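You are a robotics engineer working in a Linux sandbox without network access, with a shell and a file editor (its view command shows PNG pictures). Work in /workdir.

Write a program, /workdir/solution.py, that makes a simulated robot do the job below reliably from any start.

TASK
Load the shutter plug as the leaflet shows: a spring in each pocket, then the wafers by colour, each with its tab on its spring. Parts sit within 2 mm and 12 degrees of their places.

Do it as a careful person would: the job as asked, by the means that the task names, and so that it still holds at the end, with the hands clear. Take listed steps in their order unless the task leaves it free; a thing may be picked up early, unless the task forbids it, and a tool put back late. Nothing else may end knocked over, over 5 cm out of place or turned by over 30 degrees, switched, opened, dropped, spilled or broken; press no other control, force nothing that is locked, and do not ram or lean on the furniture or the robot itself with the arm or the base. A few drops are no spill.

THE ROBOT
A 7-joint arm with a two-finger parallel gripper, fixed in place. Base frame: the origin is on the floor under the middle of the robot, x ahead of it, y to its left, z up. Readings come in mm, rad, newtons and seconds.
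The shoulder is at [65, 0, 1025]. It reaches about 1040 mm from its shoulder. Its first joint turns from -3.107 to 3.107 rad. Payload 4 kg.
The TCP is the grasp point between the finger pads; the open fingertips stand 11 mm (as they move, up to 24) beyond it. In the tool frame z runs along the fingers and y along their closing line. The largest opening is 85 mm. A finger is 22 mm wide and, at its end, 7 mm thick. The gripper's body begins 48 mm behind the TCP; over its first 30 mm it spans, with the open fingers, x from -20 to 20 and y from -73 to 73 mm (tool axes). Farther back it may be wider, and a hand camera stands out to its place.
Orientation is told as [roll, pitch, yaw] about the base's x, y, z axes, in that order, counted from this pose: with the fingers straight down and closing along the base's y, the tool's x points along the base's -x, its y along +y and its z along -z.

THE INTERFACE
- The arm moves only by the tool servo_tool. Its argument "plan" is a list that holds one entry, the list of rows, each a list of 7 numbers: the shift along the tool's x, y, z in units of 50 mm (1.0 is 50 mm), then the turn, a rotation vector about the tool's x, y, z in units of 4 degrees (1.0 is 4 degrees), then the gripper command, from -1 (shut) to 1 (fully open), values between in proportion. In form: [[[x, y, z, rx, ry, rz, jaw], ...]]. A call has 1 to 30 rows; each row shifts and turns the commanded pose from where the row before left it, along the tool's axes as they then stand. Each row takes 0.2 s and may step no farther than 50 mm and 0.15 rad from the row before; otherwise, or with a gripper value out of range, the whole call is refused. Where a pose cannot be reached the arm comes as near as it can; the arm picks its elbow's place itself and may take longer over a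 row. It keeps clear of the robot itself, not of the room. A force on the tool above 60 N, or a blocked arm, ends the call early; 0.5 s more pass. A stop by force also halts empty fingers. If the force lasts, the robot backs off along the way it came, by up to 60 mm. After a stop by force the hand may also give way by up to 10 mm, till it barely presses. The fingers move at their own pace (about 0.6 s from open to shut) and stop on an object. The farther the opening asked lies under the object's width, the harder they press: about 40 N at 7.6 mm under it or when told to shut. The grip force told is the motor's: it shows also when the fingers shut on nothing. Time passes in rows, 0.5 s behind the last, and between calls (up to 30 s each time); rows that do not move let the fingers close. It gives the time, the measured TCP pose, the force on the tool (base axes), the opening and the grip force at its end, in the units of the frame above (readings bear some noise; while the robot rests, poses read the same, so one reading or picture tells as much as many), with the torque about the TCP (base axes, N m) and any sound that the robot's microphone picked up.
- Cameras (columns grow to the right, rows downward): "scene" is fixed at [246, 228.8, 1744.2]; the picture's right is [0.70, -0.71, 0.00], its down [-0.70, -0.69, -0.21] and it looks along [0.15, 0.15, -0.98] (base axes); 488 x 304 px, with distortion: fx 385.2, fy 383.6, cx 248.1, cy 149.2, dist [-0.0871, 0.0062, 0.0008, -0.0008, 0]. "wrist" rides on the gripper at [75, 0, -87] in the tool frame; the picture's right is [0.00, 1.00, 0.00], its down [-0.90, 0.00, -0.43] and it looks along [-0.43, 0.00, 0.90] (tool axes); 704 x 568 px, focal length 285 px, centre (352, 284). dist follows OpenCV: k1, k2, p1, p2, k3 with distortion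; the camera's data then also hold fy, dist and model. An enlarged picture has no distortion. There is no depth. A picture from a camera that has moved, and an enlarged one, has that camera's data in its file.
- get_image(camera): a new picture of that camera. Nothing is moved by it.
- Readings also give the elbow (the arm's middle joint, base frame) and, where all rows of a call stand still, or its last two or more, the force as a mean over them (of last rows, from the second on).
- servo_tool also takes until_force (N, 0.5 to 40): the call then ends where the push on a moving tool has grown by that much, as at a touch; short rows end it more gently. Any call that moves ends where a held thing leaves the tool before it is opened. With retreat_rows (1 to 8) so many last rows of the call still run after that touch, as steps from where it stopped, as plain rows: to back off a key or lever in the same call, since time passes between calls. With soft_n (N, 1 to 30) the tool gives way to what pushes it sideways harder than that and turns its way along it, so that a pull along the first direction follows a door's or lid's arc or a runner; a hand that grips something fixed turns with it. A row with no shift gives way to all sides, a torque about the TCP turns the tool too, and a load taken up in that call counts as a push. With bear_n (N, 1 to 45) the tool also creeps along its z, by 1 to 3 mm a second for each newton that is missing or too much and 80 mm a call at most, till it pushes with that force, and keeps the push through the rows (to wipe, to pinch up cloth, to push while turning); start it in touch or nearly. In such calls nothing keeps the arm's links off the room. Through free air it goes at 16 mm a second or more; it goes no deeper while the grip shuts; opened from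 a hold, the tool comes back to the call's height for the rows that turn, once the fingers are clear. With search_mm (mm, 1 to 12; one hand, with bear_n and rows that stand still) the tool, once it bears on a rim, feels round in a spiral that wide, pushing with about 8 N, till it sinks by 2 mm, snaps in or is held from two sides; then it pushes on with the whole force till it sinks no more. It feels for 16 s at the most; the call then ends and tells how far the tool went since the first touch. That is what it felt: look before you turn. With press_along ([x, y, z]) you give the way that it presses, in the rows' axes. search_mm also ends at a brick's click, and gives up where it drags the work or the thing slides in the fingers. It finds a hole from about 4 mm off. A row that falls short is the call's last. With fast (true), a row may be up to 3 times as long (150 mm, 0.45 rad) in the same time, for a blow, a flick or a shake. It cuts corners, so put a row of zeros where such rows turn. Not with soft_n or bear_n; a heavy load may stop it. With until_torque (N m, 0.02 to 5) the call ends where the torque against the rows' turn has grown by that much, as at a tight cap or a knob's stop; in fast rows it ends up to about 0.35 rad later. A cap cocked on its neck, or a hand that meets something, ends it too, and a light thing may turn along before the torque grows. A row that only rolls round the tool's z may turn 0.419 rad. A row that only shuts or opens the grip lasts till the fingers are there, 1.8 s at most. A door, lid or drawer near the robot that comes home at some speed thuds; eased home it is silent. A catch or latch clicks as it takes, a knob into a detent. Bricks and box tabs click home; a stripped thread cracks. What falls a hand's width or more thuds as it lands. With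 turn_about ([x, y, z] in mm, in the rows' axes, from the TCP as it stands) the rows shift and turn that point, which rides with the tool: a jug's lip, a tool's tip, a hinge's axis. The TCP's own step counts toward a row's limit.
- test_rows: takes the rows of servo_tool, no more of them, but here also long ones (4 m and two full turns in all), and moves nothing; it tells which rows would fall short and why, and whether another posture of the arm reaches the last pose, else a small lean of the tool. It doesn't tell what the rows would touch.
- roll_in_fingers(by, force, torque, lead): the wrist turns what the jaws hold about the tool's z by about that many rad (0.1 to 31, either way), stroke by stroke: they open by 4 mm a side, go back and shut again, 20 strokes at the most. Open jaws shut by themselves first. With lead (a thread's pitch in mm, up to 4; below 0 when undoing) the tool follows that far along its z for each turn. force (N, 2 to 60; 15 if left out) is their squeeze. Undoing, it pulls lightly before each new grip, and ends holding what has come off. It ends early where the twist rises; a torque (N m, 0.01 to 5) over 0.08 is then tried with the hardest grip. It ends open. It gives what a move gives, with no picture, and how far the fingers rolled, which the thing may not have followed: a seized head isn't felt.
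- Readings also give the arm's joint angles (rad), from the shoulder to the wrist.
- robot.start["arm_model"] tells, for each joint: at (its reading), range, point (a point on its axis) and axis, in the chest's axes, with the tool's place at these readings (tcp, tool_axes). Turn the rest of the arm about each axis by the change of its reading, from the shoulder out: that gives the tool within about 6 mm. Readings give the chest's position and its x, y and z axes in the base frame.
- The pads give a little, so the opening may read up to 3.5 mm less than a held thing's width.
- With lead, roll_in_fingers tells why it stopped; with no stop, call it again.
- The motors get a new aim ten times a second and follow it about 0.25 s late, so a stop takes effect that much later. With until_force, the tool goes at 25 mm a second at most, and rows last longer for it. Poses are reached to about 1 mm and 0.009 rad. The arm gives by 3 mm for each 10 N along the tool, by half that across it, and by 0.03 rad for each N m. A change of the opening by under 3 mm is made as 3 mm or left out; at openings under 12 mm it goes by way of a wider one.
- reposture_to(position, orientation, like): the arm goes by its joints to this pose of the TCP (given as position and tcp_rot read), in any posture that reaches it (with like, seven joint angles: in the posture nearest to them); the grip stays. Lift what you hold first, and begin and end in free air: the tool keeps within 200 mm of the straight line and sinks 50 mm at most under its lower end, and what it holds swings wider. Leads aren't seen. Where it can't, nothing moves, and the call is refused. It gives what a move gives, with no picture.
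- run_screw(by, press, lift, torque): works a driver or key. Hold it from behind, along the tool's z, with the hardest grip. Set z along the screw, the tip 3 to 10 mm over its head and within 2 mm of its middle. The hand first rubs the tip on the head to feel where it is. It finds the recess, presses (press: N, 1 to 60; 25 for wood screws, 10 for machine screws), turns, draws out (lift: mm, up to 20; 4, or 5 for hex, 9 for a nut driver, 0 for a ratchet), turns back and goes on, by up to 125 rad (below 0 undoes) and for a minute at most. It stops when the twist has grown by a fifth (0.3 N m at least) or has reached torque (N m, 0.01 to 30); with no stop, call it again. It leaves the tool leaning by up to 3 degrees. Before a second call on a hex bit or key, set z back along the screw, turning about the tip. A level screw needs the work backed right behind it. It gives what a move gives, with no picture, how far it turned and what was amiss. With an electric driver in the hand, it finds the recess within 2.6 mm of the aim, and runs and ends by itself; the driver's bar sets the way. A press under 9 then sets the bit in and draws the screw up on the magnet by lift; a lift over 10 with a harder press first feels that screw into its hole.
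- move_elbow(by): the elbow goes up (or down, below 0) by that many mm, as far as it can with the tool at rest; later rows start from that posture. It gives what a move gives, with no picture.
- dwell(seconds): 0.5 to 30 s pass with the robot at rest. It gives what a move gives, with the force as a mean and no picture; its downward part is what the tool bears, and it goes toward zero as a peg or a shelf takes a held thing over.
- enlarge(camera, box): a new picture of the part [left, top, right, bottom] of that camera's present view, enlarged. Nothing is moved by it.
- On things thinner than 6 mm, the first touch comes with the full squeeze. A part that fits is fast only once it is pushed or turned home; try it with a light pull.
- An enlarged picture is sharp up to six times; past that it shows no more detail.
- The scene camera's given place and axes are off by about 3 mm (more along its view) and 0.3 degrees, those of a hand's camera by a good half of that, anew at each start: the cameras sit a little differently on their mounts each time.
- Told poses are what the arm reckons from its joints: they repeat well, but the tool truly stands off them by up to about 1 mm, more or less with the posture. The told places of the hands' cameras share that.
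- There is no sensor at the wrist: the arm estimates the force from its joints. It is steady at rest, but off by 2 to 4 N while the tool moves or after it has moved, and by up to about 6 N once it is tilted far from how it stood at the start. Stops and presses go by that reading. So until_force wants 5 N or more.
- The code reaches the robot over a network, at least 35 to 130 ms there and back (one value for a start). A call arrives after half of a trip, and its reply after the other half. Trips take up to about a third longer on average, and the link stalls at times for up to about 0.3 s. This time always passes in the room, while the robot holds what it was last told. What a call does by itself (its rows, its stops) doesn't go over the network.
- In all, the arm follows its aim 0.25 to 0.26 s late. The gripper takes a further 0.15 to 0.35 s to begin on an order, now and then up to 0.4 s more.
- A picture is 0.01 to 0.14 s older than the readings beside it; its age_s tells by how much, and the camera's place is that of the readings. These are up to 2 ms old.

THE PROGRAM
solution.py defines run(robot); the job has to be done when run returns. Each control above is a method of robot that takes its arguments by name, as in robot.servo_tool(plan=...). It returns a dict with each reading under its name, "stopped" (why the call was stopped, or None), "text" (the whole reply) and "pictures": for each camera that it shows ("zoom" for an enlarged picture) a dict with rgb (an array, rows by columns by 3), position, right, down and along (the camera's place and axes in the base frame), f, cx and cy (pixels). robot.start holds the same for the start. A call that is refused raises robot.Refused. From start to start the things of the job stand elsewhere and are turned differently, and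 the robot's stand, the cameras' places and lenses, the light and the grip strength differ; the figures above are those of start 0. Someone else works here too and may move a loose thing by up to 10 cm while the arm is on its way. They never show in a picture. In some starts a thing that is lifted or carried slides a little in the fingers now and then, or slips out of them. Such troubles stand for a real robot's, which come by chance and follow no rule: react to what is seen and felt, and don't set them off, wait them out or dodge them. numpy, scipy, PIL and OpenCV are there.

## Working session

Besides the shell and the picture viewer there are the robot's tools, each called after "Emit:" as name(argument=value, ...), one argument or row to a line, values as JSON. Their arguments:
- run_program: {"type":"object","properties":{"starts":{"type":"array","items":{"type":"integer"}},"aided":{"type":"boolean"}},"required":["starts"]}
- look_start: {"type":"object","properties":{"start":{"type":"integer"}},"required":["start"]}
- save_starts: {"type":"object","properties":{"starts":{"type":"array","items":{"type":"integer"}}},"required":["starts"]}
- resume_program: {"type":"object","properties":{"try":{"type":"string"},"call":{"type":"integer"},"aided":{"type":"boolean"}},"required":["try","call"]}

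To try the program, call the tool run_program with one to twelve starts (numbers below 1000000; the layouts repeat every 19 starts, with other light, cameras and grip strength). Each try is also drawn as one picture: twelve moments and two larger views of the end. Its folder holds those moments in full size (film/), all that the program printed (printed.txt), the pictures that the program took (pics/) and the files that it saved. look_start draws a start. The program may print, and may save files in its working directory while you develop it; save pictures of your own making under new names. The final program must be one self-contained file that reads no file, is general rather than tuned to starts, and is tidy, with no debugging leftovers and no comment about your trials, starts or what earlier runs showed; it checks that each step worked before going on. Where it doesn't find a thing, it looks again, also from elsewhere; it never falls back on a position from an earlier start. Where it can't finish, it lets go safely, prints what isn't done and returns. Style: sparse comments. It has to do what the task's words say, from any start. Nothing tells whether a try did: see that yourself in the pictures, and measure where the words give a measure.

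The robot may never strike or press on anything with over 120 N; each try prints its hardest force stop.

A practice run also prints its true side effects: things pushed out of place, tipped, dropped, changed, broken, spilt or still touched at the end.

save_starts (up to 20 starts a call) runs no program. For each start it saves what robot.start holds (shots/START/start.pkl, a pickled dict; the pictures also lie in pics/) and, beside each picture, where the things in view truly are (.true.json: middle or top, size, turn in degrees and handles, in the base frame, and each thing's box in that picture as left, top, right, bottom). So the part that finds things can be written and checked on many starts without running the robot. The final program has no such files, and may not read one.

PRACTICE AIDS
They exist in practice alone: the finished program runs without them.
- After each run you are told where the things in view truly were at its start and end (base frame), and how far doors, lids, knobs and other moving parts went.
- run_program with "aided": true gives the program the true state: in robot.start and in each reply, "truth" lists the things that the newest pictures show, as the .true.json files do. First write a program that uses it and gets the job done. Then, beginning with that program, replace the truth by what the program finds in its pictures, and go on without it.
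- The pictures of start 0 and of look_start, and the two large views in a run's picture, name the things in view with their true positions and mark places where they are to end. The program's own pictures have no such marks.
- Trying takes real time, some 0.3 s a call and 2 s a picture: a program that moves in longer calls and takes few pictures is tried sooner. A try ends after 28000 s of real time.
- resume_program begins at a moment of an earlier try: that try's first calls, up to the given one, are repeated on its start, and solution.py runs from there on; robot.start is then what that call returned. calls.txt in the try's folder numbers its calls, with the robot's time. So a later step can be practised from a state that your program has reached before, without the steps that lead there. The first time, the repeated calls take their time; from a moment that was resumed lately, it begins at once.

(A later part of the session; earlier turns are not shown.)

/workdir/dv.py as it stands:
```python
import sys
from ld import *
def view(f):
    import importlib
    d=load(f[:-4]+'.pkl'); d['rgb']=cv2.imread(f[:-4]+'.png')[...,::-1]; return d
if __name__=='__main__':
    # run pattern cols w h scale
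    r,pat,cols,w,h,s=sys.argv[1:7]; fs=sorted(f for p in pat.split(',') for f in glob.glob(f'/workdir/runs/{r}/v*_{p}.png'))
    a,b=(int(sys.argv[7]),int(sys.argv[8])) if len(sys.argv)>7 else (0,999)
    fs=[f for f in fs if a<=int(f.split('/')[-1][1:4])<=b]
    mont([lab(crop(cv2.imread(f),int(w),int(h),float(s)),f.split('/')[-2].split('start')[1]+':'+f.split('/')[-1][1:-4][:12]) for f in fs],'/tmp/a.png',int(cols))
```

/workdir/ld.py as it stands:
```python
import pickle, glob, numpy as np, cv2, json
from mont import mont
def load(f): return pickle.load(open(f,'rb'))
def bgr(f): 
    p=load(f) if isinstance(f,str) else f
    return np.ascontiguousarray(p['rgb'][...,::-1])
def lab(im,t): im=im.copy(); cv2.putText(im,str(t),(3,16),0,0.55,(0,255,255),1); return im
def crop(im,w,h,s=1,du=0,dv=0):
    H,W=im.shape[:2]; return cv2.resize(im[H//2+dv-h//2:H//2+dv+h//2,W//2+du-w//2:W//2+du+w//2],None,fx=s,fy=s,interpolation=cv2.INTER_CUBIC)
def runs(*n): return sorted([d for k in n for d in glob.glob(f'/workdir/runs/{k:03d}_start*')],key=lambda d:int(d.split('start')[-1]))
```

```bash
cd /workdir && cat src/d_job.py src/z_dev.py
```

```text
CODE = ('copper', 'brass', 'steel', 'steel', 'copper', 'brass')
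SPRING_ORDER = (0, 2, 4, 1, 3, 5)
BENCH, HIGH_LOOK, TILE_LOOK, CLOSE_LOOK = 740.0, 390.0, 250.0, 190.0
WAFER_SEAT = 13.0
AJAR, LEAN, CORNER = 14.0, 60.3, np.array([-11.0, 0, TIP])
TILES = ((-100, 20), (-260, 20), (-260, -100), (-100, -100), (-100, -200), (60, -200), (60, -90), (-260, -200),
         (60, 20), (-400, 20), (-400, -100), (-260, 130), (220, -90), (220, 20), (220, -200))


def lean_for(point):
    """How far the hand has to lean outward to reach a point on the bench."""
    for lean in (0, 10, 20):
        R = down(azimuth(point) + 180, lean)
        if stretch(point - R @ [-8, 0, TIP + 15], R) < REACH + 4:
            return lean
    return 30


class Unfinished(Exception):
    """The job cannot go on."""


class Job:
    def __init__(self, robot):
        self.robot, self.arm = robot, Arm(robot)
        self.bench, self.spots, self.awkward, self.tiles, self.rounds = BENCH, [], [], list(TILES), 0
        self.rack, self.metals = None, {}

    def place(self, x, y, z):
        return self.plug + rz(self.yaw) @ [x, y, z]

    def move(self, point, offset, yaw, lean=0.0):
        """Takes a point of the tool over everything on the bench to the given place."""
        turning = abs(wrap(yaw - self.arm.yaw())) > 10 or lean
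        self.arm.go(point - down(yaw, lean) @ offset, yaw, lean, self.bench + (130 if turning else 100))

    def look_down(self, point, height, yaw, width=118, aside=0):
        camera = np.append(point[:2], self.bench + height) + down(yaw) @ [0, aside, 0]
        self.move(within_reach(camera - down(yaw) @ self.arm.mount, down(yaw)), np.zeros(3), yaw)
        return self.arm.look(point if width else None, width)

    def overview(self, x=0, y=70):
        tag('over')  #D
        view = self.look_down(self.place(x, y, 0), HIGH_LOOK, self.yaw - 90, None)
        return view, Map(view, self.place(0, 0, -AXIS_HEIGHT), self.yaw, (420, 260), 1.5)

    def find_plug(self):
        arm, scene = self.arm, self.robot.get_image(camera='scene')['pictures']['scene']
        middle = scene['position'] + scene['along'] * (BENCH - scene['position'][2]) / scene['along'][2]
        middle[2] = BENCH + 300
        heading = azimuth(middle)
        if abs(arm.reply['joint angles'][2]) > 0.6:
            try:
                arm.read(self.robot.reposture_to(position=[380, 300, 1040], orientation=[0, 0, -1.57],
                                                 like=[0.75, 0.3, 0, 1.5, 0, 1.35, 0.8]), sync=True)
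            except self.robot.Refused:
                pass
        arm.jaw = -1.0
        for x, y in ((70, 0), (120, 60), (120, -60), (-100, 0), (0, 200), (0, -200)):
            arm.go(within_reach(middle + rz(heading) @ [x, y, 0], FLIP), heading - 180)
            if arm.jaw < 0:
                mount, share = find_mount(arm.zoom([11, 0, 10], 118))
                log('mount', mount, share)  #D
                if share < 0.9:
                    continue
                arm.mount = mount
                arm.grip(85)
            for ring in blue_spots(arm.look(), BENCH)[:4]:
                view = arm.look(ring)
                self.plug, self.yaw, share = fit_plug(view, *rough_plug(view, ring), 12)
                log('plug', self.plug, self.yaw, share)  #D
                if share > 0.6:
                    return
        raise Unfinished('the plug was not found')

    def measure_plug(self, yaw, reach=45):
        """Fits the plug from close by, with the hand turned as it will work there."""
        fits = []
        self.move(self.place(0, 0, 40), [10, 0, TIP], yaw)
        for height in (36, 24):
            self.arm.go(self.place(0, 0, height) - self.arm.R @ [10, 0, TIP])
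            tag('plug')  #D
            fits.append(fit_plug(self.arm.look(self.place(0, 0, 10)), self.plug, self.yaw, reach))
            log('fit', fits[-1])  #D
        fits = [fit for fit in fits if fit[2] > 0.55]
        if not fits:
            raise Missed('the plug is not where it was')
        self.plug, self.yaw = np.mean([fit[0] for fit in fits], axis=0), np.mean([fit[1] for fit in fits])
        self.bench = self.plug[2] - AXIS_HEIGHT

    def follow_plug(self, view, slots):
        plug, _, share = fit_plug(view, self.plug, self.yaw, 0, slots, 20.0)
        log('follow', (plug - self.plug) @ rz(self.yaw), share)  #D
        if share > 0.55:
            self.plug[:2] = plug[:2]

    def learn_bench(self):
        _, flat = self.overview()
        self.wood = Wood(flat.rgb[flat.away(self.place(0, -60, 0)) < 130])
        self.leaflet_room = room_map(flat, leaflet_area(flat, self.wood))

    def survey(self, point):
        """Notes the places round a point that may hold a spring."""
        tag('tile')  #D
        view = self.look_down(point, TILE_LOOK, self.yaw - 90, 264)
        for score, spot in spring_spots(view, self.bench, self.wood):
            log('spot', round(score, 2), (spot - self.plug) @ rz(self.yaw))  #D
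            known = any(np.linalg.norm((spot - other)[:2]) < 10 for other in self.spots + self.awkward)
            if not known and not self.on_cradle(view.lift(spot, self.plug[2] + 8)):
                self.spots.append(spot)

    def on_cradle(self, points):
        return (abs((points - self.place(6.5, 0, 0)) @ rz(self.yaw)[:, :2]) < [35.5, 18]).all(-1)

    def sight(self, spot, detect, height):
        """Finds a part from above: (view, point, yaw, floor), or None. Its point is this height over its floor."""
        self.arm.jaw = jaw_for(AJAR)
        floor = np.append(spot[:2], self.bench)
        tag('sight')  #D
        view = self.look_down(floor, CLOSE_LOOK, self.yaw - 90)
        found = detect(view, floor)
        if found is None:
            return None
        point, yaw = found
        if self.wood.other(Map(view, point, 0, 12, 0.4)).mean() > 0.45:
            tag('sight2')  #D
            aside = self.look_down(point, CLOSE_LOOK, self.yaw - 90, aside=35)
            again = detect(aside, np.append(point[:2], self.bench))
            if again:
                rise = height_of(view, point, aside, again[0]) - point[2]
                log('rise', rise)  #D
                if 4 < rise < 45:
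                    return view, view.lift(point, point[2] + rise), yaw, self.bench + rise
        return view, point, yaw, self.bench

    def sight_spring(self, spot):
        return self.sight(spot, lambda view, floor: spring_at(view, floor, 11, self.wood), 0)

    def best_grip(self, view, point, floor, grips):
        """Of the grips (yaw, the part's x in the tool, half the hand's width), the one with most room, and that room."""
        flat = Map(view, np.append(point[:2], floor), 0, 40, 0.25)
        things = self.on_cradle(flat.points)
        if floor == self.bench:
            things |= cv2.morphologyEx(self.wood.other(flat).astype(np.uint8), cv2.MORPH_OPEN, flat.disc(6)) > 0
        for spot in self.spots + self.awkward:
            things |= (flat.away(spot) < 4) & (np.linalg.norm((spot - point)[:2]) > 7)
        room = room_map(flat, things & (flat.away(point) > 3))
        rated = []
        for yaw, x, half in grips:
            hand = np.array([(u - x, v, 0) for u in range(-11, 12, 2) for v in np.linspace(-half, half, 15)])
            if self.leaflet_room(point + down(yaw) @ [100 - x, 0, 0])[0] > -25:
                rated.append((min(room(point + hand @ down(yaw).T).min(), 4), (yaw, x, half)))
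        if not rated:
            raise Missed('the leaflet is in the way')
        return max(rated, key=lambda r: r[0] - 0.004 * abs(wrap(r[1][0] - self.yaw)) - 0.02 * abs(r[1][1]))

    def free_place(self):
        """A clear place on the bench, and a yaw at which the hand can lean over there."""
        _, flat = self.overview(0, -20)
        things = cv2.morphologyEx(self.wood.other(flat).astype(np.uint8), cv2.MORPH_OPEN, flat.disc(8)) > 0
        for spot in self.spots + self.awkward:
            things |= flat.away(spot) < 4
        room = room_map(flat, things | ~flat.seen)
        hand = np.array([(u, v, 0) for u in range(-130, 21, 10) for v in (-20, 0, 20)])
        places = [(self.place(x, y, -AXIS_HEIGHT), self.yaw + turn) for x in range(-160, 161, 20)
                  for y in range(-200, -50, 15) for turn in (0, 180)]
        return max(places, key=lambda place: min(room(place[0] + hand @ down(place[1]).T).min(), 30)
                   - 0.03 * np.linalg.norm(place[0] - self.place(0, -90, -AXIS_HEIGHT)))

    def check_hold(self, width, slack=0.8):
        if abs(self.arm.gap - width) > slack:
            raise Missed('the fingers do not hold the part')

    def take_standing(self, view, top, floor, lean=0.0):
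        """Takes up a standing spring by its top; gives its foot's place in the tool."""
        arm, foot = self.arm, top - SPRING_TOP * UP
        yaws = azimuth(top) + np.arange(165, 196, 3) if lean else self.yaw + np.arange(0, 360, 3)
        room, (yaw, _, _) = self.best_grip(view, top, floor, [(yaw, 7.5, 15) for yaw in yaws])
        log('grip', room, yaw, lean)  #D
        back = 4 if room < 2.5 else 0
        offset = np.array([np.clip(8.5 - room, 7.5, 9.3) + back, 0, TIP + 6.5 - SPRING_TOP])
        up = -down(yaw, lean)[:, 2]
        self.move(top + 20 * up, offset, yaw, lean)
        arm.align(offset, top + 16 * up)
        if not arm.lower(6, 10):
            raise Missed('something is in the way of the fingers')
        if back:
            arm.shift(back, 0, 0)
        held = self.held = arm.R.T @ (foot - arm.p) * [1, 0, 1]
        arm.grip(0)
        log('held', held, arm.gap)  #D
        self.check_hold(4.0)
        arm.shift(0, 0, -15, 5, 0)
        return held

    def set_down(self, place, held, yaw, lean=0.0, over=True):
        """Sets what is held on the bench, with the tool's point held at that place, and lets go."""
        arm, R = self.arm, down(yaw, lean)
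        if over:
            self.move(place + 25 * UP, held, yaw, lean)
        arm.go(place + 25 * UP - R @ held, yaw, lean)
        arm.go(place + 6 * UP - R @ held)
        tag('down'); arm.look(arm.at(held), 160)  #D
        arm.touch(np.round(-2.2 * R[2]), 14)
        log('set down', arm.at(held) - place)  #D
        arm.grip(arm.gap + 10)
        arm.shift(0, 0, -25, 5)

    def lay_out(self, view, middle, yaw, floor, size, place, heading):
        """Moves a lying part of size (length, width) to a place, with its length along the hand's heading."""
        arm = self.arm
        grips = [(yaw + 90 * k, x * (size[k % 2] / 2 + 9), size[1 - k % 2] / 2 + 17)
                 for k in range(4) for x in (0, 0.4, -0.4, 0.75, -0.75)]
        room, (turn, x, half) = self.best_grip(view, middle, floor, grips)
        log('flat grip', room, turn - yaw, x, half)  #D
        width, held = 2 * half - 34, np.array([x, 0, TIP])
        arm.jaw = jaw_for(max(width + 8, AJAR))
        under = np.append(middle[:2], floor)
        self.move(under + 18 * UP, held, turn)
        arm.align(held, under + 12 * UP)
        if not arm.lower(7):
            raise Missed('something is in the way of the fingers')
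        arm.touch((0, 0, 2), 12)
        tag('flat'); arm.look(arm.at(held), 160)  #D
        arm.grip(max(width - 5, 0))
        log('flat held', arm.gap, arm.at(held) - under)  #D
        self.check_hold(width, 1.8)
        arm.shift(0, 0, -10, 3, 0)
        self.set_down(place, held, heading + turn - yaw)

    def take_by_corner(self, point, heading, width):
        """Grips a lying part with the hand leaning far over, the fingers' lower corners at a point of the bench."""
        arm = self.arm
        arm.jaw = jaw_for(max(width + 8, AJAR))
        self.move(point + 25 * UP, CORNER, heading, LEAN)
        arm.align(CORNER, point + 12 * UP)
        arm.shift(-7, 0, 4)
        tag('corner'); arm.look(point, 118)  #D
        arm.touch((-2, 0, 1), 12)
        log('corner', (arm.at(CORNER) - point) @ down(heading))  #D
        tag('corner'); arm.look(point, 118)  #D
        arm.grip(max(width - 5, 0))
        tag('corner'); arm.look(point, 118)  #D
        log('corner held', arm.gap)  #D
        self.check_hold(width, 1.8)
        arm.shift(21, 0, -12, 4)

    def set_right(self, spot):
        """Stands a lying, raised or far spring on a clear part of the bench."""
        place, heading = self.free_place()
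        log('free', (place - self.plug) @ rz(self.yaw), heading)  #D
        found = self.sight_spring(spot)
        if found is None:
            return
        view, point, yaw, floor = found
        self.spots += [place, spot]
        if yaw is None:
            lean = lean_for(point)
            self.set_down(place, self.take_standing(view, point, floor, lean), self.arm.yaw(), lean)
            return
        self.lay_out(view, point, yaw, floor, (11, 4), place, heading)
        found = self.sight_spring(place)
        if found is None or found[2] is None:
            return
        heading += (found[2] - heading + 90) % 180 - 90
        middle, R = np.append(found[1][:2], self.bench), down(heading, LEAN)
        self.take_by_corner(middle - 3.3 * down(heading)[:, 0], heading, 4)
        foot = CORNER + R.T @ (8.8 * down(heading)[:, 0] + 2 * UP)
        self.set_down(place, foot, heading, -22, False)

    def fetch_spring(self, wanted):
        """Takes up a spring; those that stand on the bench within easy reach come first."""
        while True:
            if self.spots:
                spot = self.spots.pop(0)
                found = self.sight_spring(spot)
                if found:
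                    view, point, yaw, floor = found
                    if yaw is None and floor == self.bench and not lean_for(point):
                        return self.take_standing(view, point, floor)
                    if all(np.linalg.norm(point - other) > 4 for other in self.awkward):
                        self.awkward.append(point)
            elif self.awkward and (len(self.awkward) >= wanted or not self.tiles):
                self.set_right(self.awkward.pop(0))
            elif self.tiles:
                point = self.place(*self.tiles.pop(0), -AXIS_HEIGHT)
                if self.leaflet_room(point)[0] > -60:
                    self.survey(point)
            else:
                self.rounds += 1
                if self.rounds > 3:
                    raise Unfinished('no more springs were found')
                self.tiles = [(x + 30 * self.rounds, y - 20 * self.rounds) for x, y in TILES]

    def seat_spring(self, slot, held):
        """Lowers the spring just outside its pocket, draws it in against the pocket's wall and lets it down."""
        arm, side = self.arm, side_of(slot)
        goal = lambda: self.place((slot - 2.5) * PITCH, side * (POCKET_Y + 1.4), 13.9)
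        self.move(goal() + 14 * UP, held, self.yaw)
        self.check_hold(4.0)
        tag('held')  #D
        self.follow_plug(arm.look(self.place(0, 0, 10), 130), range(6))
        for along in (0, 0.6, -0.6, 1.2, -1.2):
            arm.align(held + [along, 0, 0], goal())
            log('slot', slot, along, (arm.at(held) - self.plug) @ rz(self.yaw))  #D
            if arm.lower(6):
                arm.shift(0, -2 * side, 0)
                log('drawn', (arm.at(held) - self.plug) @ rz(self.yaw))  #D
                if side * (arm.at(held) - self.plug) @ rz(self.yaw)[:, 1] > POCKET_Y - 0.1:
                    arm.shift(0, -side, 0)
                if arm.lower(3) or arm.at(held)[2] < self.plug[2] + 5.8:
                    log('release', (arm.at(held) - self.plug) @ rz(self.yaw), arm.reply['contact_force'])  #D
                    arm.grip(AJAR)
                    arm.shift(0, 0, -20, 5, 0)
                    return
            log('blocked at', (arm.at(held) - self.plug) @ rz(self.yaw))  #D
            tag('sblock'); arm.look(self.place(0, 0, 10), 130)  #D
            arm.shift(0, 0, -round(goal()[2] - arm.at(held)[2] + 2))
            self.check_hold(4.0)
        raise Missed('the spring does not go into its pocket')

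    def pockets(self):
        """For each pocket: 'empty', 'filled', or 'perched' for a spring that has not sunk in."""
        tag('check')  #D
        view = self.look_down(self.place(0, 0, 9), CLOSE_LOOK, self.yaw, 140)
        plug, yaw, share = fit_plug(view, self.plug, self.yaw, 15, stiff=20.0)
        if share < 0.5:
            raise Missed('the plug is not where it was')
        tops = [plug + rz(yaw) @ [(slot - 2.5) * PITCH, side_of(slot) * POCKET_Y, 7.5] for slot in range(6)]
        log('pockets', share, np.array([pocket_shine(view, top) for top in tops]), np.array([ring_at(view, top, 0.9)[1] for top in tops]))  #D
        return ['empty' if pocket_shine(view, top) < -0.3 else 'filled' if ring_at(view, top, 0.9)[1] > 0.12
                else 'perched' for top in tops]

    def load_springs(self):
        for _ in range(25):
            try:
                states = self.pockets()
                empty = [slot for slot in SPRING_ORDER if states[slot] == 'empty']
                if not empty:
                    return
                self.seat_spring(empty[0], self.fetch_spring(len(empty)))
            except Missed as miss:
                self.survey(self.recover(miss))
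        raise Unfinished('not all springs are in their pockets')

    def recover(self, miss):
        """Backs off after a miss and puts down what is still held; gives the place where a part may lie."""
        arm, place = self.arm, self.arm.p
        log('MISSED', miss, arm.p, arm.gap)  #D
        arm.go(arm.p + 25 * UP)
        tag('missed'); arm.look(arm.at([5, 0, 35]), 200)  #D
        if arm.gap > 1 and arm.reply['grasp_force'] > 5:
            place, heading = self.free_place()
            self.set_down(place, self.held, heading)
        return place

    def find_rack(self):
        self.arm.jaw = 1.0
        for x, y in ((80, 40), (120, 130), (80, -60), (-120, 40)):
            view, _ = self.overview(x, y)
            self.rack = find_rack(view, self.place(80, -40, RACK_HEIGHT - AXIS_HEIGHT), self.wood)
            log('rack', self.rack)  #D
            if self.rack:
                centre, yaw = self.rack[:2]
                self.rack = centre, self.yaw + (yaw - self.yaw + 90) % 180 - 90
                return
        raise Unfinished('the wafer rack was not found')

    def find_wafer(self, metal, side):
        """(top, yaw of the hand) for a wafer of this metal, so that its tab comes to that side of the plug."""
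        if self.rack is None:
            self.find_rack()
        self.arm.jaw = jaw_for(AJAR)
        for k in sorted(range(6), key=lambda k: self.metals.get(k) != metal):
            if self.metals.get(k, metal) != metal:
                continue
            centre, yaw = self.rack
            along = [(k - 2.5) * RACK_PITCH, 0, WAFER_TOP - RACK_HEIGHT]
            top = centre + rz(yaw) @ along
            tag('wafer')  #D
            found = wafer_from_above(self.look_down(top, CLOSE_LOOK, yaw - 90), top, yaw)
            log('wafer', k, found)  #D
            self.metals[k] = found and found[3]
            if found:
                top, yaw, tab = found[:3]
                self.rack = top - rz(yaw) @ along, yaw
                if self.metals[k] == metal and tab:
                    self.metals[k] = None
                    return top, yaw - 90 * side * tab
        self.rack, self.metals = None, {}
        raise Missed(f'no {metal} wafer was found')

    def fetch_wafer(self, slot):
        """Takes up the slot's wafer deep by its faces; gives the place of its lower end in the tool."""
        arm, offset = self.arm, np.array([4.0, 0, TIP - 12])
        top, yaw = self.find_wafer(CODE[slot], side_of(slot))
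        self.move(top + 21 * UP, offset, yaw)
        tag('pre')  #D
        seen, share = wafer_from_side(arm.look(top), top, arm.R, 24)
        log('side', (seen - top) @ arm.R, share)  #D
        if share < 0.5 or np.linalg.norm(seen - top) > 1.8:
            self.rack = None
            raise Missed('the wafer is not where it was')
        arm.align(offset, seen + 16 * UP)
        if not arm.lower(8, 8):
            raise Missed('something is in the way of the fingers')
        held = self.held = arm.R.T @ (seen - 22 * UP - arm.p) * [1, 0, 1]
        arm.grip(0)
        log('held', held, arm.gap)  #D
        self.check_hold(2.0)
        arm.shift(0, 0, -15, 3, 0)
        return held

    def seat_wafer(self, slot, held):
        """Sets the wafer's end into its slot, as far as the fingers clear the others, and lets it down."""
        arm = self.arm
        goal = lambda: self.place((slot - 2.5) * PITCH, 0, 17.5)
        self.move(goal() + 8 * UP, held, self.yaw - 90)
        self.check_hold(2.0)
        tag('wheld')  #D
        self.follow_plug(arm.look(self.place((slot - 2.5) * PITCH, 0, 10)), range(slot, 6))
        for across, along in ((0, 0), (0.6, 0), (-0.6, 0), (0, 0.5), (0, -0.5), (1.2, 0), (-1.2, 0)):
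            arm.align(held + [across, along, 0], goal())
            log('slot', slot, across, along, (arm.at(held) - self.plug) @ rz(self.yaw))  #D
            if arm.lower(4, 3, 3, 3):
                log('release', (arm.at(held) - self.plug) @ rz(self.yaw))  #D
                tag('wrel'); arm.look(self.place((slot - 2.5) * PITCH, 0, 10))  #D
                arm.grip(AJAR)
                arm.shift(0, 0, -16, 4)
                return self.press_down()
            log('blocked at', (arm.at(held) - self.plug) @ rz(self.yaw))  #D
            arm.shift(0, 0, -round((goal()[2] - arm.at(held)[2]) + 2))
            tag('wblock'); arm.look(self.place((slot - 2.5) * PITCH, 0, 10))  #D
            self.check_hold(2.0)
        raise Missed('the wafer does not go into its slot')

    def press_down(self):
        """Brings the shut fingertips down to where the top of a seated wafer is, in case it has stuck on its way."""
        arm = self.arm
        tag('wcheck'); arm.look(arm.at([4, 0, 40]))  #D
        arm.grip(0)
        gap = lambda: arm.at([0, 0, TIP])[2] - self.plug[2] - WAFER_SEAT
        for _ in range(3):
            way = int(round(gap() - 0.5))
            if way < 1 or arm.lower(*[3] * (way // 3), *[1] * (way % 3)):
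                break
            log('stuck', gap())  #D
            arm.shift(0, 0, -3)
        log('pressed', gap())  #D
        stuck = gap() > 1.6
        arm.shift(0, 0, -20, 5, 0)
        if stuck:
            raise Unfinished('a wafer sticks in its slot')

    def slots(self):
        """For each slot, whether a wafer's tab lies on its spring."""
        tag('slots')  #D
        self.arm.jaw = jaw_for(AJAR)
        view = self.look_down(self.place(0, 0, 9), CLOSE_LOOK, self.yaw - 90, 140)
        shine = tab_shine(view, [self.place((slot - 2.5) * PITCH, side_of(slot) * POCKET_Y, 7.5) for slot in range(6)])
        log('tabs', np.array(shine))  #D
        return [value > 0.8 for value in shine]

    def load_wafers(self):
        self.measure_plug(self.yaw - 90, 20)
        for _ in range(20):
            try:
                filled = self.slots()
                if all(filled):
                    return
                slot = filled.index(False)
                self.seat_wafer(slot, self.fetch_wafer(slot))
            except Missed as miss:
                self.recover(miss)
                self.rack, self.metals = None, {}
        raise Unfinished('not all wafers are in their slots')

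    def work(self):
        self.find_plug()
        self.learn_bench()
        self.measure_plug(self.yaw)
        self.load_springs()
        self.load_wafers()
        self.move(self.place(0, 0, 40), [10, 0, TIP], self.yaw); tag('end'); self.arm.look(self.place(0, 0, 10))  #D


def run(robot):
    job = Job(robot)
    try:
        job.work()
    except (Missed, Unfinished) as problem:
        print('Not done:', problem)
    job.arm.go(job.arm.p + 100 * UP)


import sys, pickle, traceback, time
_tag = ['v']; _n = [0]
def tag(t): _tag[0] = t
def log(*a): print(*a)
_zoom, _look, _run = Arm.zoom, Arm.look, run
def _look2(self, *a, **k):
    v = _look(self, *a, **k); _n[0] += 1
    name = _tag[0] if _tag[0] != 'v' else sys._getframe(1).f_code.co_name; _tag[0] = 'v'
    name = f'v{_n[0]:03d}_{name}'
    cv2.imwrite(name + '.png', v.rgb[..., ::-1].astype(np.uint8))
    pickle.dump(dict(f=v.f[0], cx=v.c[0] + .5, cy=v.c[1] + .5, at=v.at, axes=v.axes, p=self.p, R=self.R, mount=self.mount, gap=self.gap), open(name + '.pkl', 'wb'))
    print(f'      [{name} t={self.reply["t"]}]')
    return v
Arm.look = _look2
_read = Arm.read
def _read2(self, reply, sync=False):
    _read(self, reply, sync)
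    if reply['stopped']: print('   STOP', reply['t'], reply['stopped'], reply['position'], reply['finger_gap'])
Arm.read = _read2
def run(robot):
    out = sys.stdout; sys.stdout = open('log.txt', 'w', buffering=1); np.set_printoptions(suppress=True, precision=2, linewidth=200, legacy='1.25')
    t0 = time.time()
    try: _run(robot)
    except Exception: traceback.print_exc(file=sys.stdout); out.write('CRASH\n')
    print('real time', time.time() - t0); sys.stdout = out
```

```bash
cd /workdir && ls runs | tail -12; cat runs/026_start10/log.txt | cut -c1-200 | head -220
```

```text
024_start4
024_start7
025_start0
025_start7
026_start10
026_start11
026_start13
026_start14
026_start16
026_start2
026_start5
026_start8
mount [ 75.91  -0.15 -89.74] 0.9058823529411765
      [v001_find_plug t=7.7]
      [v002_find_plug t=7.7]
plug [496.24 385.92 774.92] -44.96913342704072 0.963963963963964
      [v003_over t=9.9]
      [v004_plug t=16.1]
fit (array([494.94, 388.94, 776.83]), -44.811898539805064, 0.9453551912568307)
      [v005_plug t=17.5]
fit (array([494.83, 389.08, 777.3 ]), -44.825566574210214, 0.9153005464480874)
      [v006_check t=19.6]
pockets 1.0 [-0.58 -0.77 -0.64 -0.78 -0.72 -0.85] [ 0.02  0.    0.02  0.08  0.11 -0.09]
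      [v007_tile t=23.9]
spot 0.2 [-63.44 -56.15 -28.  ]
spot 0.19 [-175.49    5.57  -28.  ]
      [v008_sight t=26.6]
ring [410.46 395.34 751.27] 0.78 coil [413.6  395.4  743.07] 0 0.037
grip 4 -44.818732557007635 0.0
lower 6 0.1 [415.3 390.  782. ] [-1.4, 0.3, 0.6]
lower 10 0.1 [415.4 389.9 772. ] [0.3, 1.4, 2.1]
held [ 7.33  0.   30.93] 4.0
      [v009_held t=50.6]
follow [0.54 0.09 0.  ] 0.5371900826446281
slot 0 0 [-16.91   9.26  13.69]
lower 6 0.2 [494.4 402.4 815.9] [2.0, 1.6, 1.1]
drawn [-16.85   7.55   8.59]
lower 3 -1.1 [493.2 401.  812.5] [0.9, 1.7, 1.3]
release [-16.92   7.42   4.49] [0.9, 1.7, 1.3]
      [v010_check t=70.2]
pockets 0.9726775956284153 [ 0.38 -0.75 -0.62 -0.83 -0.66 -0.81] [ 0.79 -0.09  0.01  0.03  0.03 -0.03]
      [v011_sight t=74.8]
ring [375.45 517.22 751.27] 0.8 coil [372.08 517.26 743.07] 0 0.037
grip 4 -8.818732557007635 0.0
lower 6 -0.1 [382.4 515.8 781.9] [1.6, 2.7, 3.2]
lower 10 -0.0 [382.4 515.8 772. ] [0.8, 2.2, 1.4]
held [ 7.24  0.   30.9 ] 4.0
      [v012_held t=100.1]
follow [-0.37 -0.03  0.01] 0.7814207650273224
slot 2 0 [-3.23  9.49 13.81]
lower 6 0.4 [504.1 393.2 816.2] [-0.5, 1.6, -0.4]
drawn [-2.96  7.68  8.51]
lower 3 -0.6 [503.2 391.9 812.9] [1.0, 3.0, 0.0]
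release [-2.88  8.    4.91] [1.0, 3.0, 0.0]
      [v013_check t=119.7]
pockets 0.9508196721311475 [ 0.41 -0.78  0.23 -0.79 -0.66 -0.81] [ 0.7   0.04  0.26  0.05  0.04 -0.08]
      [v014_tile t=124.1]
      [v015_tile t=126.2]
spot 0.22 [-201.15 -111.47  -28.  ]
spot 0.22 [-241.    -95.71  -28.  ]
      [v016_sight t=128.8]
ring [272.55 452.76 751.27] 0.82 coil [272.9  449.71 743.07] 99 0.039
grip 4 -44.818732557007635 0.0
lower 6 -0.6 [277.5 447.9 780.8] [-0.5, 2.6, -0.5]
lower 10 -0.8 [277.6 447.9 770.6] [-0.3, 3.2, 0.8]
held [ 7.07 -0.   29.52] 4.0
      [v017_held t=148.3]
follow [-0.32 -0.12 -0.02] 0.8907103825136612
slot 4 0 [ 9.58  8.8  13.51]
lower 6 0.2 [512.4 384.2 814.3] [-1.5, 1.4, 0.7]
drawn [10.05  7.31  8.1 ]
lower 3 0.1 [511.5 382.7 811.8] [-0.1, 2.9, 0.5]
release [9.85 7.45 5.21] [-0.1, 2.9, 0.5]
      [v018_check t=167.6]
pockets 0.953551912568306 [ 0.47 -0.76  0.3  -0.83  0.34 -0.82] [ 0.81  0.03  0.61  0.05  0.8  -0.05]
      [v019_sight t=172.1]
ring [256.59 491.71 751.27] 0.76 coil [259.64 491.83 743.07] 0 0.037
grip 4 -44.818732557007635 0.0
lower 6 0.5 [261.5 486.  782. ] [-0.3, 2.4, -0.2]
lower 10 0.2 [261.5 486.2 771.7] [0.5, 3.0, 0.9]
held [ 7.3   0.   30.65] 4.0
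   STOP 194.8 stopped in row 5: the held thing left the tool; the commanded pose is now the measured one [307.8, 464.9, 841.8] 0.0
MISSED stopped in row 5: the held thing left the tool; the commanded pose is now the measured one [307.8 464.9 841.8] 0.0
      [v020_missed t=196.1]
      [v021_tile t=200.1]
spot 0.22 [-136.37 -117.45  -28.  ]
spot 0.09 [-240.59  -91.22  -28.  ]
      [v022_check t=204.6]
pockets 0.953551912568306 [ 0.43 -0.79  0.28 -0.78  0.34 -0.82] [ 0.83  0.05  0.36  0.06  0.73 -0.04]
      [v023_sight t=209.2]
ring [315.09 403.32 751.27] 0.84 coil [318.22 403.4  743.07] 0 0.038
grip 4 -44.818732557007635 0.0
lower 6 0.1 [320.6 397.3 781.8] [-0.6, 0.2, 0.9]
lower 10 0.2 [320.2 398.3 771.9] [0.4, 1.3, -0.5]
held [ 7.22 -0.   30.82] 4.0
      [v024_held t=233.4]
follow [0.11 0.4  0.01] 0.5757575757575758
slot 1 0 [-9.98 -9.01 13.11]
lower 6 0.0 [486.6 385.6 815. ] [1.5, 0.8, 0.6]
drawn [-9.98 -7.32  7.61]
lower 3 -0.4 [487.3 386.5 812.1] [1.7, 1.7, 0.1]
release [-10.32  -7.47   4.23] [1.7, 1.7, 0.1]
      [v025_check t=252.7]
pockets 0.9289617486338798 [ 0.4   0.35  0.25 -0.78  0.29 -0.8 ] [ 0.66  0.59  0.45  0.03  0.78 -0.15]
      [v026_sight t=257.3]
ring [260.29 495.63 751.27] -0.07 coil [262.63 497.57 743.07] 21 0.093
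      [v027_tile t=260.2]
spot 0.25 [ -67.86 -118.65  -28.  ]
      [v028_sight t=262.7]
ring [362.89 353.66 751.27] 0.94 coil [360.19 352.51 743.07] 24 0.038
grip 4 -44.818732557007635 0.0
lower 6 0.0 [368.4 348.3 781.2] [-0.6, 0.2, 1.6]
lower 10 0.2 [368.3 347.9 771.4] [0.4, 1.3, 0.6]
held [ 7.84  0.   30.35] 4.0
      [v029_held t=284.2]
follow [-0.43 -0.49  0.01] 0.7814207650273224
slot 3 0 [ 3.33 -9.19 13.68]
lower 6 -0.2 [495.3 375.  814.9] [0.0, 1.7, -0.2]
drawn [ 3.27 -7.63  7.78]
lower 3 -0.4 [496.5 376.4 811.8] [1.5, 2.6, -1.5]
release [ 3.16 -7.54  4.39] [1.5, 2.6, -1.5]
      [v030_check t=301.0]
pockets 0.9808743169398907 [ 0.42  0.3   0.28  0.22  0.31 -0.82] [ 0.72  0.56  0.57  0.7   0.69 -0.04]
      [v031_over t=306.0]
free [ -0. -95. -36.] -44.818732557007635
      [v032_sight t=309.5]
ring [260.15 495.89 751.27] -0.08 coil [262.48 497.57 743.07] 24 0.088
flat grip 4 270 0.0 22.5
lower 7 -0.5 [262.5 497.3 769.6] [-0.3, 1.7, 0.8]
touch 0.4 [262.6 497.2 768. ] [-0.6, 2.9, 0.0]
touch 0.5 [262.5 497.3 766.1] [0.3, 2.4, 1.1]
touch 1.2 [262.5 497.7 764.8] [-0.6, 3.1, 3.1]
      [v033_flat t=327.5]
flat held 11.2 [-0.12 -0.29 -0.17]
      [v034_down t=338.2]
touch 0.2 [426.5 322.  768.5] [-1.1, 2.2, 1.0]
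touch 0.2 [426.4 321.9 766.5] [-0.8, 1.7, -0.2]
touch 0.7 [426.9 322.1 765. ] [-0.6, 2.6, 0.7]
touch 2.7 [426.9 322.1 765. ] [-1.5, 1.9, 4.0]
set down [-0.3  -0.11 -0.07]
      [v035_sight t=351.0]
ring [423.05 326.64 751.27] -0.01 coil [427.8  322.46 743.07] 135 0.103
      [v036_corner t=362.3]
touch 0.2 [441.2 309.7 764.5] [3.6, 1.5, 2.0]
touch -0.0 [441.4 309.4 762. ] [4.0, 1.7, 1.9]
touch 1.4 [441.4 309.4 761.2] [3.8, 1.8, 4.5]
corner [-0.1   0.26  1.22]
      [v037_corner t=367.5]
      [v038_corner t=370.0]
corner held 0.0
MISSED the fingers do not hold the part [441.3 309.4 761.2] 0.0
      [v039_missed t=371.6]
      [v040_tile t=376.5]
      [v041_check t=381.0]
pockets 0.9808743169398907 [ 0.39  0.32  0.25  0.3   0.31 -0.83] [ 0.68  0.57  0.56  0.64  0.64 -0.11]
      [v042_sight t=385.6]
ring [421.45 314.64 751.27] 0.0 coil [429.15 319.16 743.07] 6 0.003
      [v043_sight t=388.3]
ring [254.23 492.85 751.27] 0.0 coil [262.93 496.07 743.07] 60 0.002
      [v044_tile t=391.5]
spot 0.14 [ -89.96 -251.89  -28.  ]
spot 0.13 [ -40.82 -281.68  -28.  ]
spot 0.04 [-136.25 -279.74  -28.  ]
      [v045_sight t=394.1]
ring [246.57 283.41 751.27] -0.01 coil [258.2  273.69 743.07] 51 0.002
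      [v046_sight t=396.1]
ring [256.99 222.36 751.27] -0.0 coil [276.71 215.67 743.07] 81 0.002
      [v047_sight t=398.1]
ring [201.46 292.68 751.27] -0.01 coil [206.48 296.16 743.07] 42 0.002
      [v048_tile t=401.3]
spot 0.13 [  76.68 -281.26  -28.  ]
spot 0.09 [  29.4  -252.41  -28.  ]
      [v049_sight t=403.8]
ring [359.19 140.79 751.27] 0.01 coil [344.75 135.24 743.07] 24 0.003
      [v050_sight t=405.7]
ring [344.55 186.74 751.27] -0.0 coil [337.25 195.78 743.07] 30 0.002
      [v051_tile t=408.6]
      [v052_tile t=411.7]
spot 0.15 [-208.7  -251.61  -28.  ]
spot 0.12 [-160.72 -280.7   -28.  ]
spot 0.09 [-255.23 -281.56  -28.  ]
      [v053_sight t=414.7]
ring [160.78 353.06 751.27] -0.01 coil [160.22 352.93 743.07] 45 0.004
      [v054_sight t=416.7]
ring [186.79 306.21 751.27] 0.0 coil [190.55 309.58 743.07] 12 0.003
      [v055_sight t=418.8]
ring [116.98 363.09 751.27] -0.01 coil [112.4  359.38 743.07] 36 0.005
      [v056_tile t=423.4]
spot 0.27 [-21.9 -13.1 -28. ]
spot 0.26 [ -6.74 -13.39 -28.  ]
spot 0.08 [145.21  -1.5  -28.  ]
      [v057_sight t=426.2]
ring [591.72 291.41 751.27] -0.07 coil [592.81 293.78 743.07] 45 0.027
      [v058_tile t=430.9]
      [v059_tile t=433.0]
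      [v060_tile t=435.6]
      [v061_tile t=439.8]
      [v062_tile t=442.0]
spot 0.11 [194.75   1.67 -28.  ]
spot 0.08 [136.18   0.23 -28.  ]
spot 0.04 [252.87   5.46 -28.  ]
spot 0.04 [224.6   -4.02 -28.  ]
spot 0.04 [160.92   1.55 -28.  ]
      [v063_sight t=444.4]
ring [634.21 255.7  751.27] -0.02 coil [633.63 252.86 743.07] 48 0.012
      [v064_sight t=446.2]
ring [594.28 291.88 751.27] -0.01 coil [592.71 290.12 743.07] 48 0.013
      [v065_sight t=448.3]
ring [674.98 217.58 751.27] -0.01 coil [675.42 217.28 743.07] 54 0.009
      [v066_sight t=450.0]
ring [652.65 232.46 751.27] 0.09 coil [654.69 234.98 743.07] 45 0.013
      [v067_sight t=451.9]
ring [614.28 273.78 751.27] -0.06 coil [613.74 271.22 743.07] 48 0.016
      [v068_tile t=455.0]
spot 0.09 [ 196.93 -282.84  -28.  ]
spot 0.09 [ 148.49 -252.35  -28.  ]
      [v069_sight t=457.6]
ring [429.22  44.83 751.27] 0.0 coil [431.34  54.16 743.07] 132 0.003
      [v070_sight t=459.4]
ring [417.07 115.96 751.27] -0.0 coil [421.47  98.23 743.07] 123 0.003
      [v071_tile t=463.1]
      [v072_tile t=465.6]
      [v073_tile t=467.6]
      [v074_tile t=470.0]
      [v075_tile t=472.1]
spot 0.13 [ -22.28 -299.67  -28.  ]
spot 0.12 [ -67.68 -266.62  -28.  ]
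      [v076_sight t=475.4]
ring [276.82 189.73 751.27] 0.0 coil [263.68 184.44 743.07] 39 0.003
      [v077_sight t=477.3]
ring [249.99 250.13 751.27] 0.0 coil [266.62 254.88 743.07] 18 0.002
      [v078_tile t=480.1]
```

```bash
cd /workdir && python3 dv.py '026_start1[046]' corner 6 704 568 0.45 && echo ok
```

```text
ok
```

View /tmp/a.png

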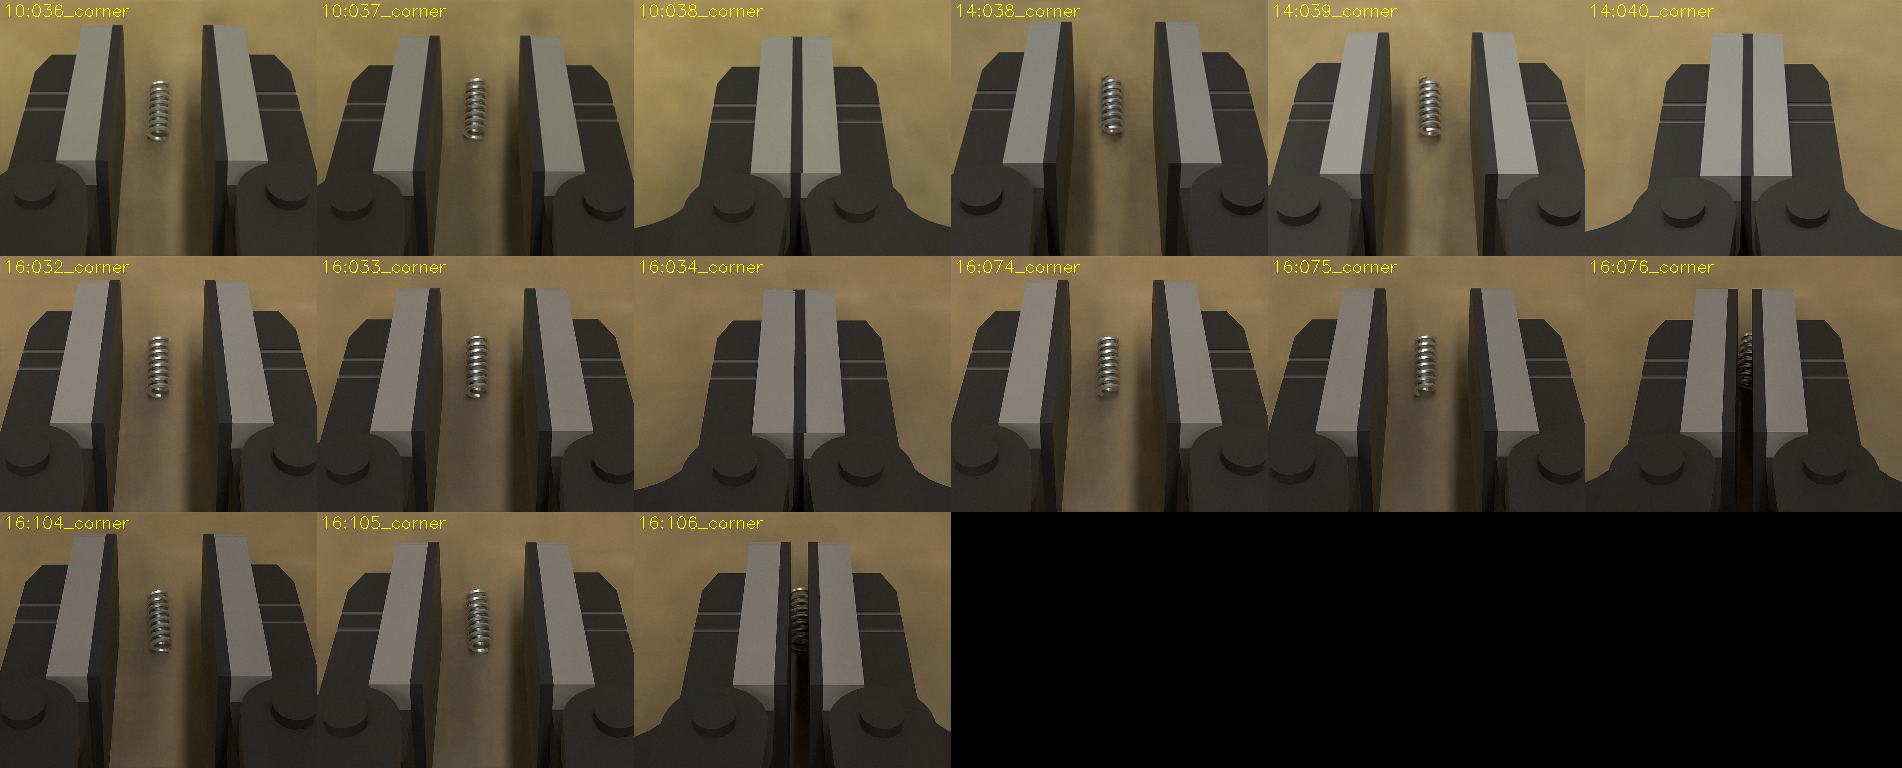

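```bash
cd /workdir && grep -nE -B1 -A14 "^free" runs/026_start14/log.txt | cut -c1-160 | head -120; echo ======; grep -nE "^(free|flat|corner|set down|MISSED|touch|ring)" runs/026_start16/log.txt | cut -c1-160 | awk 'NR>8' | grep -vE "ring.* 0\.00[0-9]$" | head -90
```

```text
99-      [v025_over t=243.3]
100:free [-60. -95. -36.] 135.17489391022053
101-      [v026_sight t=246.6]
102-ring [260.43 470.46 749.53] -0.03 coil [260.2  467.03 741.33] 66 0.106
103-flat grip 4 180 5.800000000000001 19.0
104-lower 7 -0.5 [257.6 461.6 768.6] [-1.1, -1.2, 1.7]
105-touch 0.0 [257.6 461.5 766.6] [-0.6, -0.9, 2.2]
106-touch 0.0 [257.5 461.5 764.6] [-0.4, 0.0, 2.3]
107-touch 1.4 [257.7 461.7 764. ] [-0.2, -0.3, 5.2]
108-      [v027_flat t=264.8]
109-flat held 0.0 [0.37 1.2  2.71]
110-MISSED the fingers do not hold the part [258.1 462.8 766. ] 0.0
111-      [v028_missed t=268.2]
112-      [v029_tile t=270.7]
113-spot 0.12 [-217.67  -54.71  -28.  ]
114-      [v030_check t=275.0]
--
120-      [v033_over t=285.1]
121:free [-60. -95. -36.] 135.17489391022053
122-      [v034_sight t=288.2]
123-ring [261.45 462.68 749.53] 0.04 coil [264.1  465.23 741.33] 66 0.099
124-flat grip 4 180 10.875 19.0
125-lower 7 -0.0 [259.7 456.1 768.1] [-0.1, 0.0, 2.8]
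126-touch 0.0 [259.6 455.9 766.1] [-0.4, -0.3, 2.8]
127-touch 0.2 [259.6 456.1 764.3] [0.0, -0.5, 3.1]
128-touch 1.8 [259.7 456.4 763.9] [-0.6, -0.4, 6.1]
129-      [v035_flat t=306.6]
130-flat held 4.0 [-0.01  1.17  0.69]
131-      [v036_down t=317.1]
132-touch 0.3 [357.5 321.8 767.4] [0.7, -1.8, 1.4]
133-touch 0.1 [357.4 321.8 765.2] [0.4, -1.8, 1.5]
134-touch 0.6 [357.4 321.8 763.7] [0.9, -1.8, 2.7]
135-touch 2.6 [357.4 321.8 763.7] [0.2, -2.3, 6.0]
======
104:flat grip 4 180 0.0 19.0
106:touch -0.1 [426.1 492.4 768.1] [0.1, -0.9, 0.9]
107:touch -0.1 [426.  492.6 766.1] [-0.3, -1.2, 0.8]
108:touch 0.2 [425.7 492.6 764.4] [-1.3, 0.4, 1.6]
109:touch 2.2 [425.8 492.6 764.4] [-1.8, -0.5, 4.1]
111:flat held 4.0 [0.22 0.53 0.23]
113:touch 0.1 [434.3 314.9 768.4] [0.0, -0.8, 1.5]
114:touch -0.2 [434.5 315.1 766.1] [-0.4, -1.2, 0.9]
115:touch -0.2 [434.5 315.2 764.1] [-0.1, -0.3, 1.0]
116:touch 1.8 [434.5 315.1 764.1] [-1.0, -1.1, 4.9]
117:set down [-0.13  0.03 -0.07]
119:ring [433.94 317.26 750.37] 0.01 coil [434.43 315.17 742.17] 135 0.103
121:touch 0.1 [448.  302.4 762.9] [-1.1, 0.1, -0.6]
122:touch 1.2 [448.5 302.2 761.7] [-0.8, 1.0, 2.2]
123:touch 3.3 [448.6 302.2 761.6] [-1.5, 0.2, 6.7]
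124:corner [-0.43  0.87 -0.08]
127:corner held 0.0
128:MISSED the fingers do not hold the part [448.5 302.2 761.7] 0.0
159:MISSED stopped in row 9: the arm was blocked (arm near the robot's body); the commanded pose is now the measured one [ 98.9 406.3 905. ] 14.1
197:ring [292.38 450.34 750.37] -0.08 coil [292.85 447.26 742.17] 111 0.108
199:free [ 60. -95. -36.] -45.00388746148276
201:ring [292.53 450.38 750.37] -0.08 coil [293.   447.41 742.17] 111 0.109
202:flat grip 4 180 0.0 19.0
204:touch -0.1 [292.2 447.3 766.9] [0.1, -1.0, 0.2]
205:touch -0.0 [292.3 447.2 765. ] [0.3, -0.1, 0.4]
206:touch 1.4 [292.4 447.5 764.4] [0.2, 0.5, 3.5]
208:flat held 4.0 [-0.53  0.12  0.23]
210:touch 0.8 [434.6 314.6 768.8] [-0.4, -0.6, 0.2]
211:touch 0.6 [434.7 314.8 766.6] [-0.3, 0.9, 0.5]
212:touch 0.5 [434.9 314.7 764.5] [-0.4, 1.0, 0.9]
213:touch 2.1 [435.1 314.9 764.1] [-0.4, 0.0, 4.0]
214:set down [ 0.67 -0.07 -0.07]
216:ring [437.38 314.22 750.37] -0.05 coil [435.03 315.62 742.17] 135 0.101
218:touch 0.2 [448.5 302.2 763.1] [-2.2, 0.3, -0.4]
219:touch 1.0 [448.6 302.  761.6] [-0.8, 1.2, 0.7]
220:touch 3.1 [448.7 302.  761.5] [-1.2, 0.7, 5.6]
221:corner [-0.47  0.05  0.02]
224:corner held 4.0
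226:MISSED stopped in row 10: the held thing left the tool; the commanded pose is now the measured one [427.3 322.6 790.7] 0.0
274:ring [508.85 338.35 750.37] 0.01 coil [510.24 342.07 742.17] 45 0.088
276:free [ 60. -95. -36.] -45.00388746148276
278:ring [508.88 338.15 750.37] 0.02 coil [510.24 341.92 742.17] 45 0.09
279:flat grip 4 270 0.0 22.5
281:touch 0.2 [510.4 341.7 766.8] [-0.6, -0.2, 0.7]
282:touch 0.1 [510.2 341.7 764.7] [-0.7, -0.6, -1.2]
283:touch 1.7 [510.5 342.  764.3] [-0.9, -0.2, 1.4]
285:flat held 11.2 [0.23 0.11 0.23]
287:touch -0.1 [435.2 314.7 768.4] [-0.1, 0.4, 0.2]
288:touch -0.3 [434.2 315.  766.2] [0.6, -0.3, -1.2]
289:touch -0.0 [434.5 315.1 764.5] [1.4, 0.0, -0.5]
290:touch 2.0 [434.5 315.1 764.5] [0.6, -0.8, 3.3]
291:set down [-0.08  0.15  0.33]
293:ring [432.74 317.82 750.37] -0.07 coil [434.43 315.17 742.17] 135 0.105
295:touch -0.1 [447.9 301.9 763.2] [-1.9, 0.4, -0.9]
296:touch 0.6 [447.8 302.  761.6] [-1.2, 0.4, 2.6]
297:touch 2.7 [447.9 302.  761.5] [-1.6, -0.3, 7.0]
298:corner [ 0.18  0.96 -0.21]
301:corner held 4.0
303:touch -0.2 [423.8 327.  770.9] [0.7, -0.1, -0.3]
304:touch -0.0 [423.8 326.9 768.8] [1.4, -0.6, 0.2]
305:touch 0.5 [423.7 327.2 767.1] [0.3, -0.1, 1.3]
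306:touch 2.5 [423.5 327.4 766.9] [0.8, -0.9, 6.0]
307:set down [0.23 1.17 0.29]
309:ring [435.7  315.9  750.37] 0.59 coil [437.88 318.32 742.17] 45 0.034
```

```bash
cd /workdir && cat src/x_lie.py; ls runs/026_start10 | grep -v "^v" ; cat runs/026_start10/printed.txt | head -40; grep -n "" runs/026_start10/calls.txt | sed -n '215,260p' | cut -c1-150; for r in runs/02[0-5]*; do grep -HE "corner|flat held|flat grip" $r/log.txt 2>/dev/null | grep -v "\[v" | cut -c1-120; done
```

```text
def work(self):
    a = self.arm
    self.find_plug(); self.learn_bench(); self.measure_plug(self.yaw)
    for rep in range(3):
        held = self.fetch_spring(6)
        p = self.place(-30 + 30 * rep, -130, -AXIS_HEIGHT)
        self.move(p + 14 * UP, held, self.yaw + 50 * rep, 35); a.grip(14); a.shift(0, 0, -20, 5)
        keep = self.spots; self.spots = []
        self.survey(p); near = sorted(self.spots, key=lambda s: np.linalg.norm(s - p)); self.spots = []
        try:
            self.set_right(near[0])
            log('RESULT', self.sight_spring(self.spots[0])[1:])
        except Missed as m:
            log('MISSED', m); tag('missed'); a.look(a.at([5, 0, 35]), 200); a.grip(14); a.shift(0, 0, -20, 5)
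        self.spots = self.spots[:1] + keep
Job.work = work
calls.txt
film
film.png
log.txt
pics
printed.txt
solution.py
CRASH
215:215 394.3 s enlarge
216:216 396.1 s servo_tool
217:217 396.2 s enlarge
218:218 398.1 s servo_tool
219:219 398.3 s enlarge
220:220 401.3 s servo_tool
221:221 401.4 s enlarge
222:222 403.8 s servo_tool
223:223 404.0 s enlarge
224:224 405.7 s servo_tool
225:225 405.9 s enlarge
226:226 408.6 s servo_tool
227:227 408.8 s enlarge
228:228 411.7 s servo_tool
229:229 411.8 s enlarge
230:230 414.7 s servo_tool
231:231 414.9 s enlarge
232:232 416.7 s servo_tool
233:233 416.8 s enlarge
234:234 418.8 s servo_tool
235:235 419.0 s enlarge
236:236 423.4 s servo_tool
237:237 423.5 s enlarge
238:238 426.2 s servo_tool
239:239 426.3 s enlarge
240:240 430.9 s servo_tool
241:241 431.1 s enlarge
242:242 433.0 s servo_tool
243:243 433.1 s enlarge
244:244 435.6 s servo_tool
245:245 435.8 s enlarge
246:246 439.8 s servo_tool
247:247 440.0 s enlarge
248:248 442.0 s servo_tool
249:249 442.1 s enlarge
250:250 444.4 s servo_tool
251:251 444.6 s enlarge
252:252 446.2 s servo_tool
253:253 446.4 s enlarge
254:254 448.3 s servo_tool
255:255 448.4 s enlarge
256:256 450.0 s servo_tool
257:257 450.2 s enlarge
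258:258 451.9 s servo_tool
259:259 452.1 s enlarge
260:260 455.0 s servo_tool
runs/025_start0/log.txt:flat grip 0.31292227799727934 180 -10.875 19.0
runs/025_start0/log.txt:flat held 3.9 [ 0.52  0.23 -0.04]
runs/025_start0/log.txt:corner [-0.13  0.45  0.1 ]
runs/025_start0/log.txt:corner held 3.9
runs/025_start0/log.txt:flat grip 0.3343098098524633 0 10.875 19.0
runs/025_start0/log.txt:flat held 3.9 [0.37 0.64 0.16]
runs/025_start0/log.txt:corner [0.17 0.18 0.62]
runs/025_start0/log.txt:corner held 3.9
runs/025_start0/log.txt:flat grip 0.3486130139773297 180 -10.875 19.0
runs/025_start0/log.txt:flat held 3.9 [-0.6   0.89 -0.16]
runs/025_start0/log.txt:corner [-0.18  0.19  0.12]
runs/025_start0/log.txt:corner held 3.9
```

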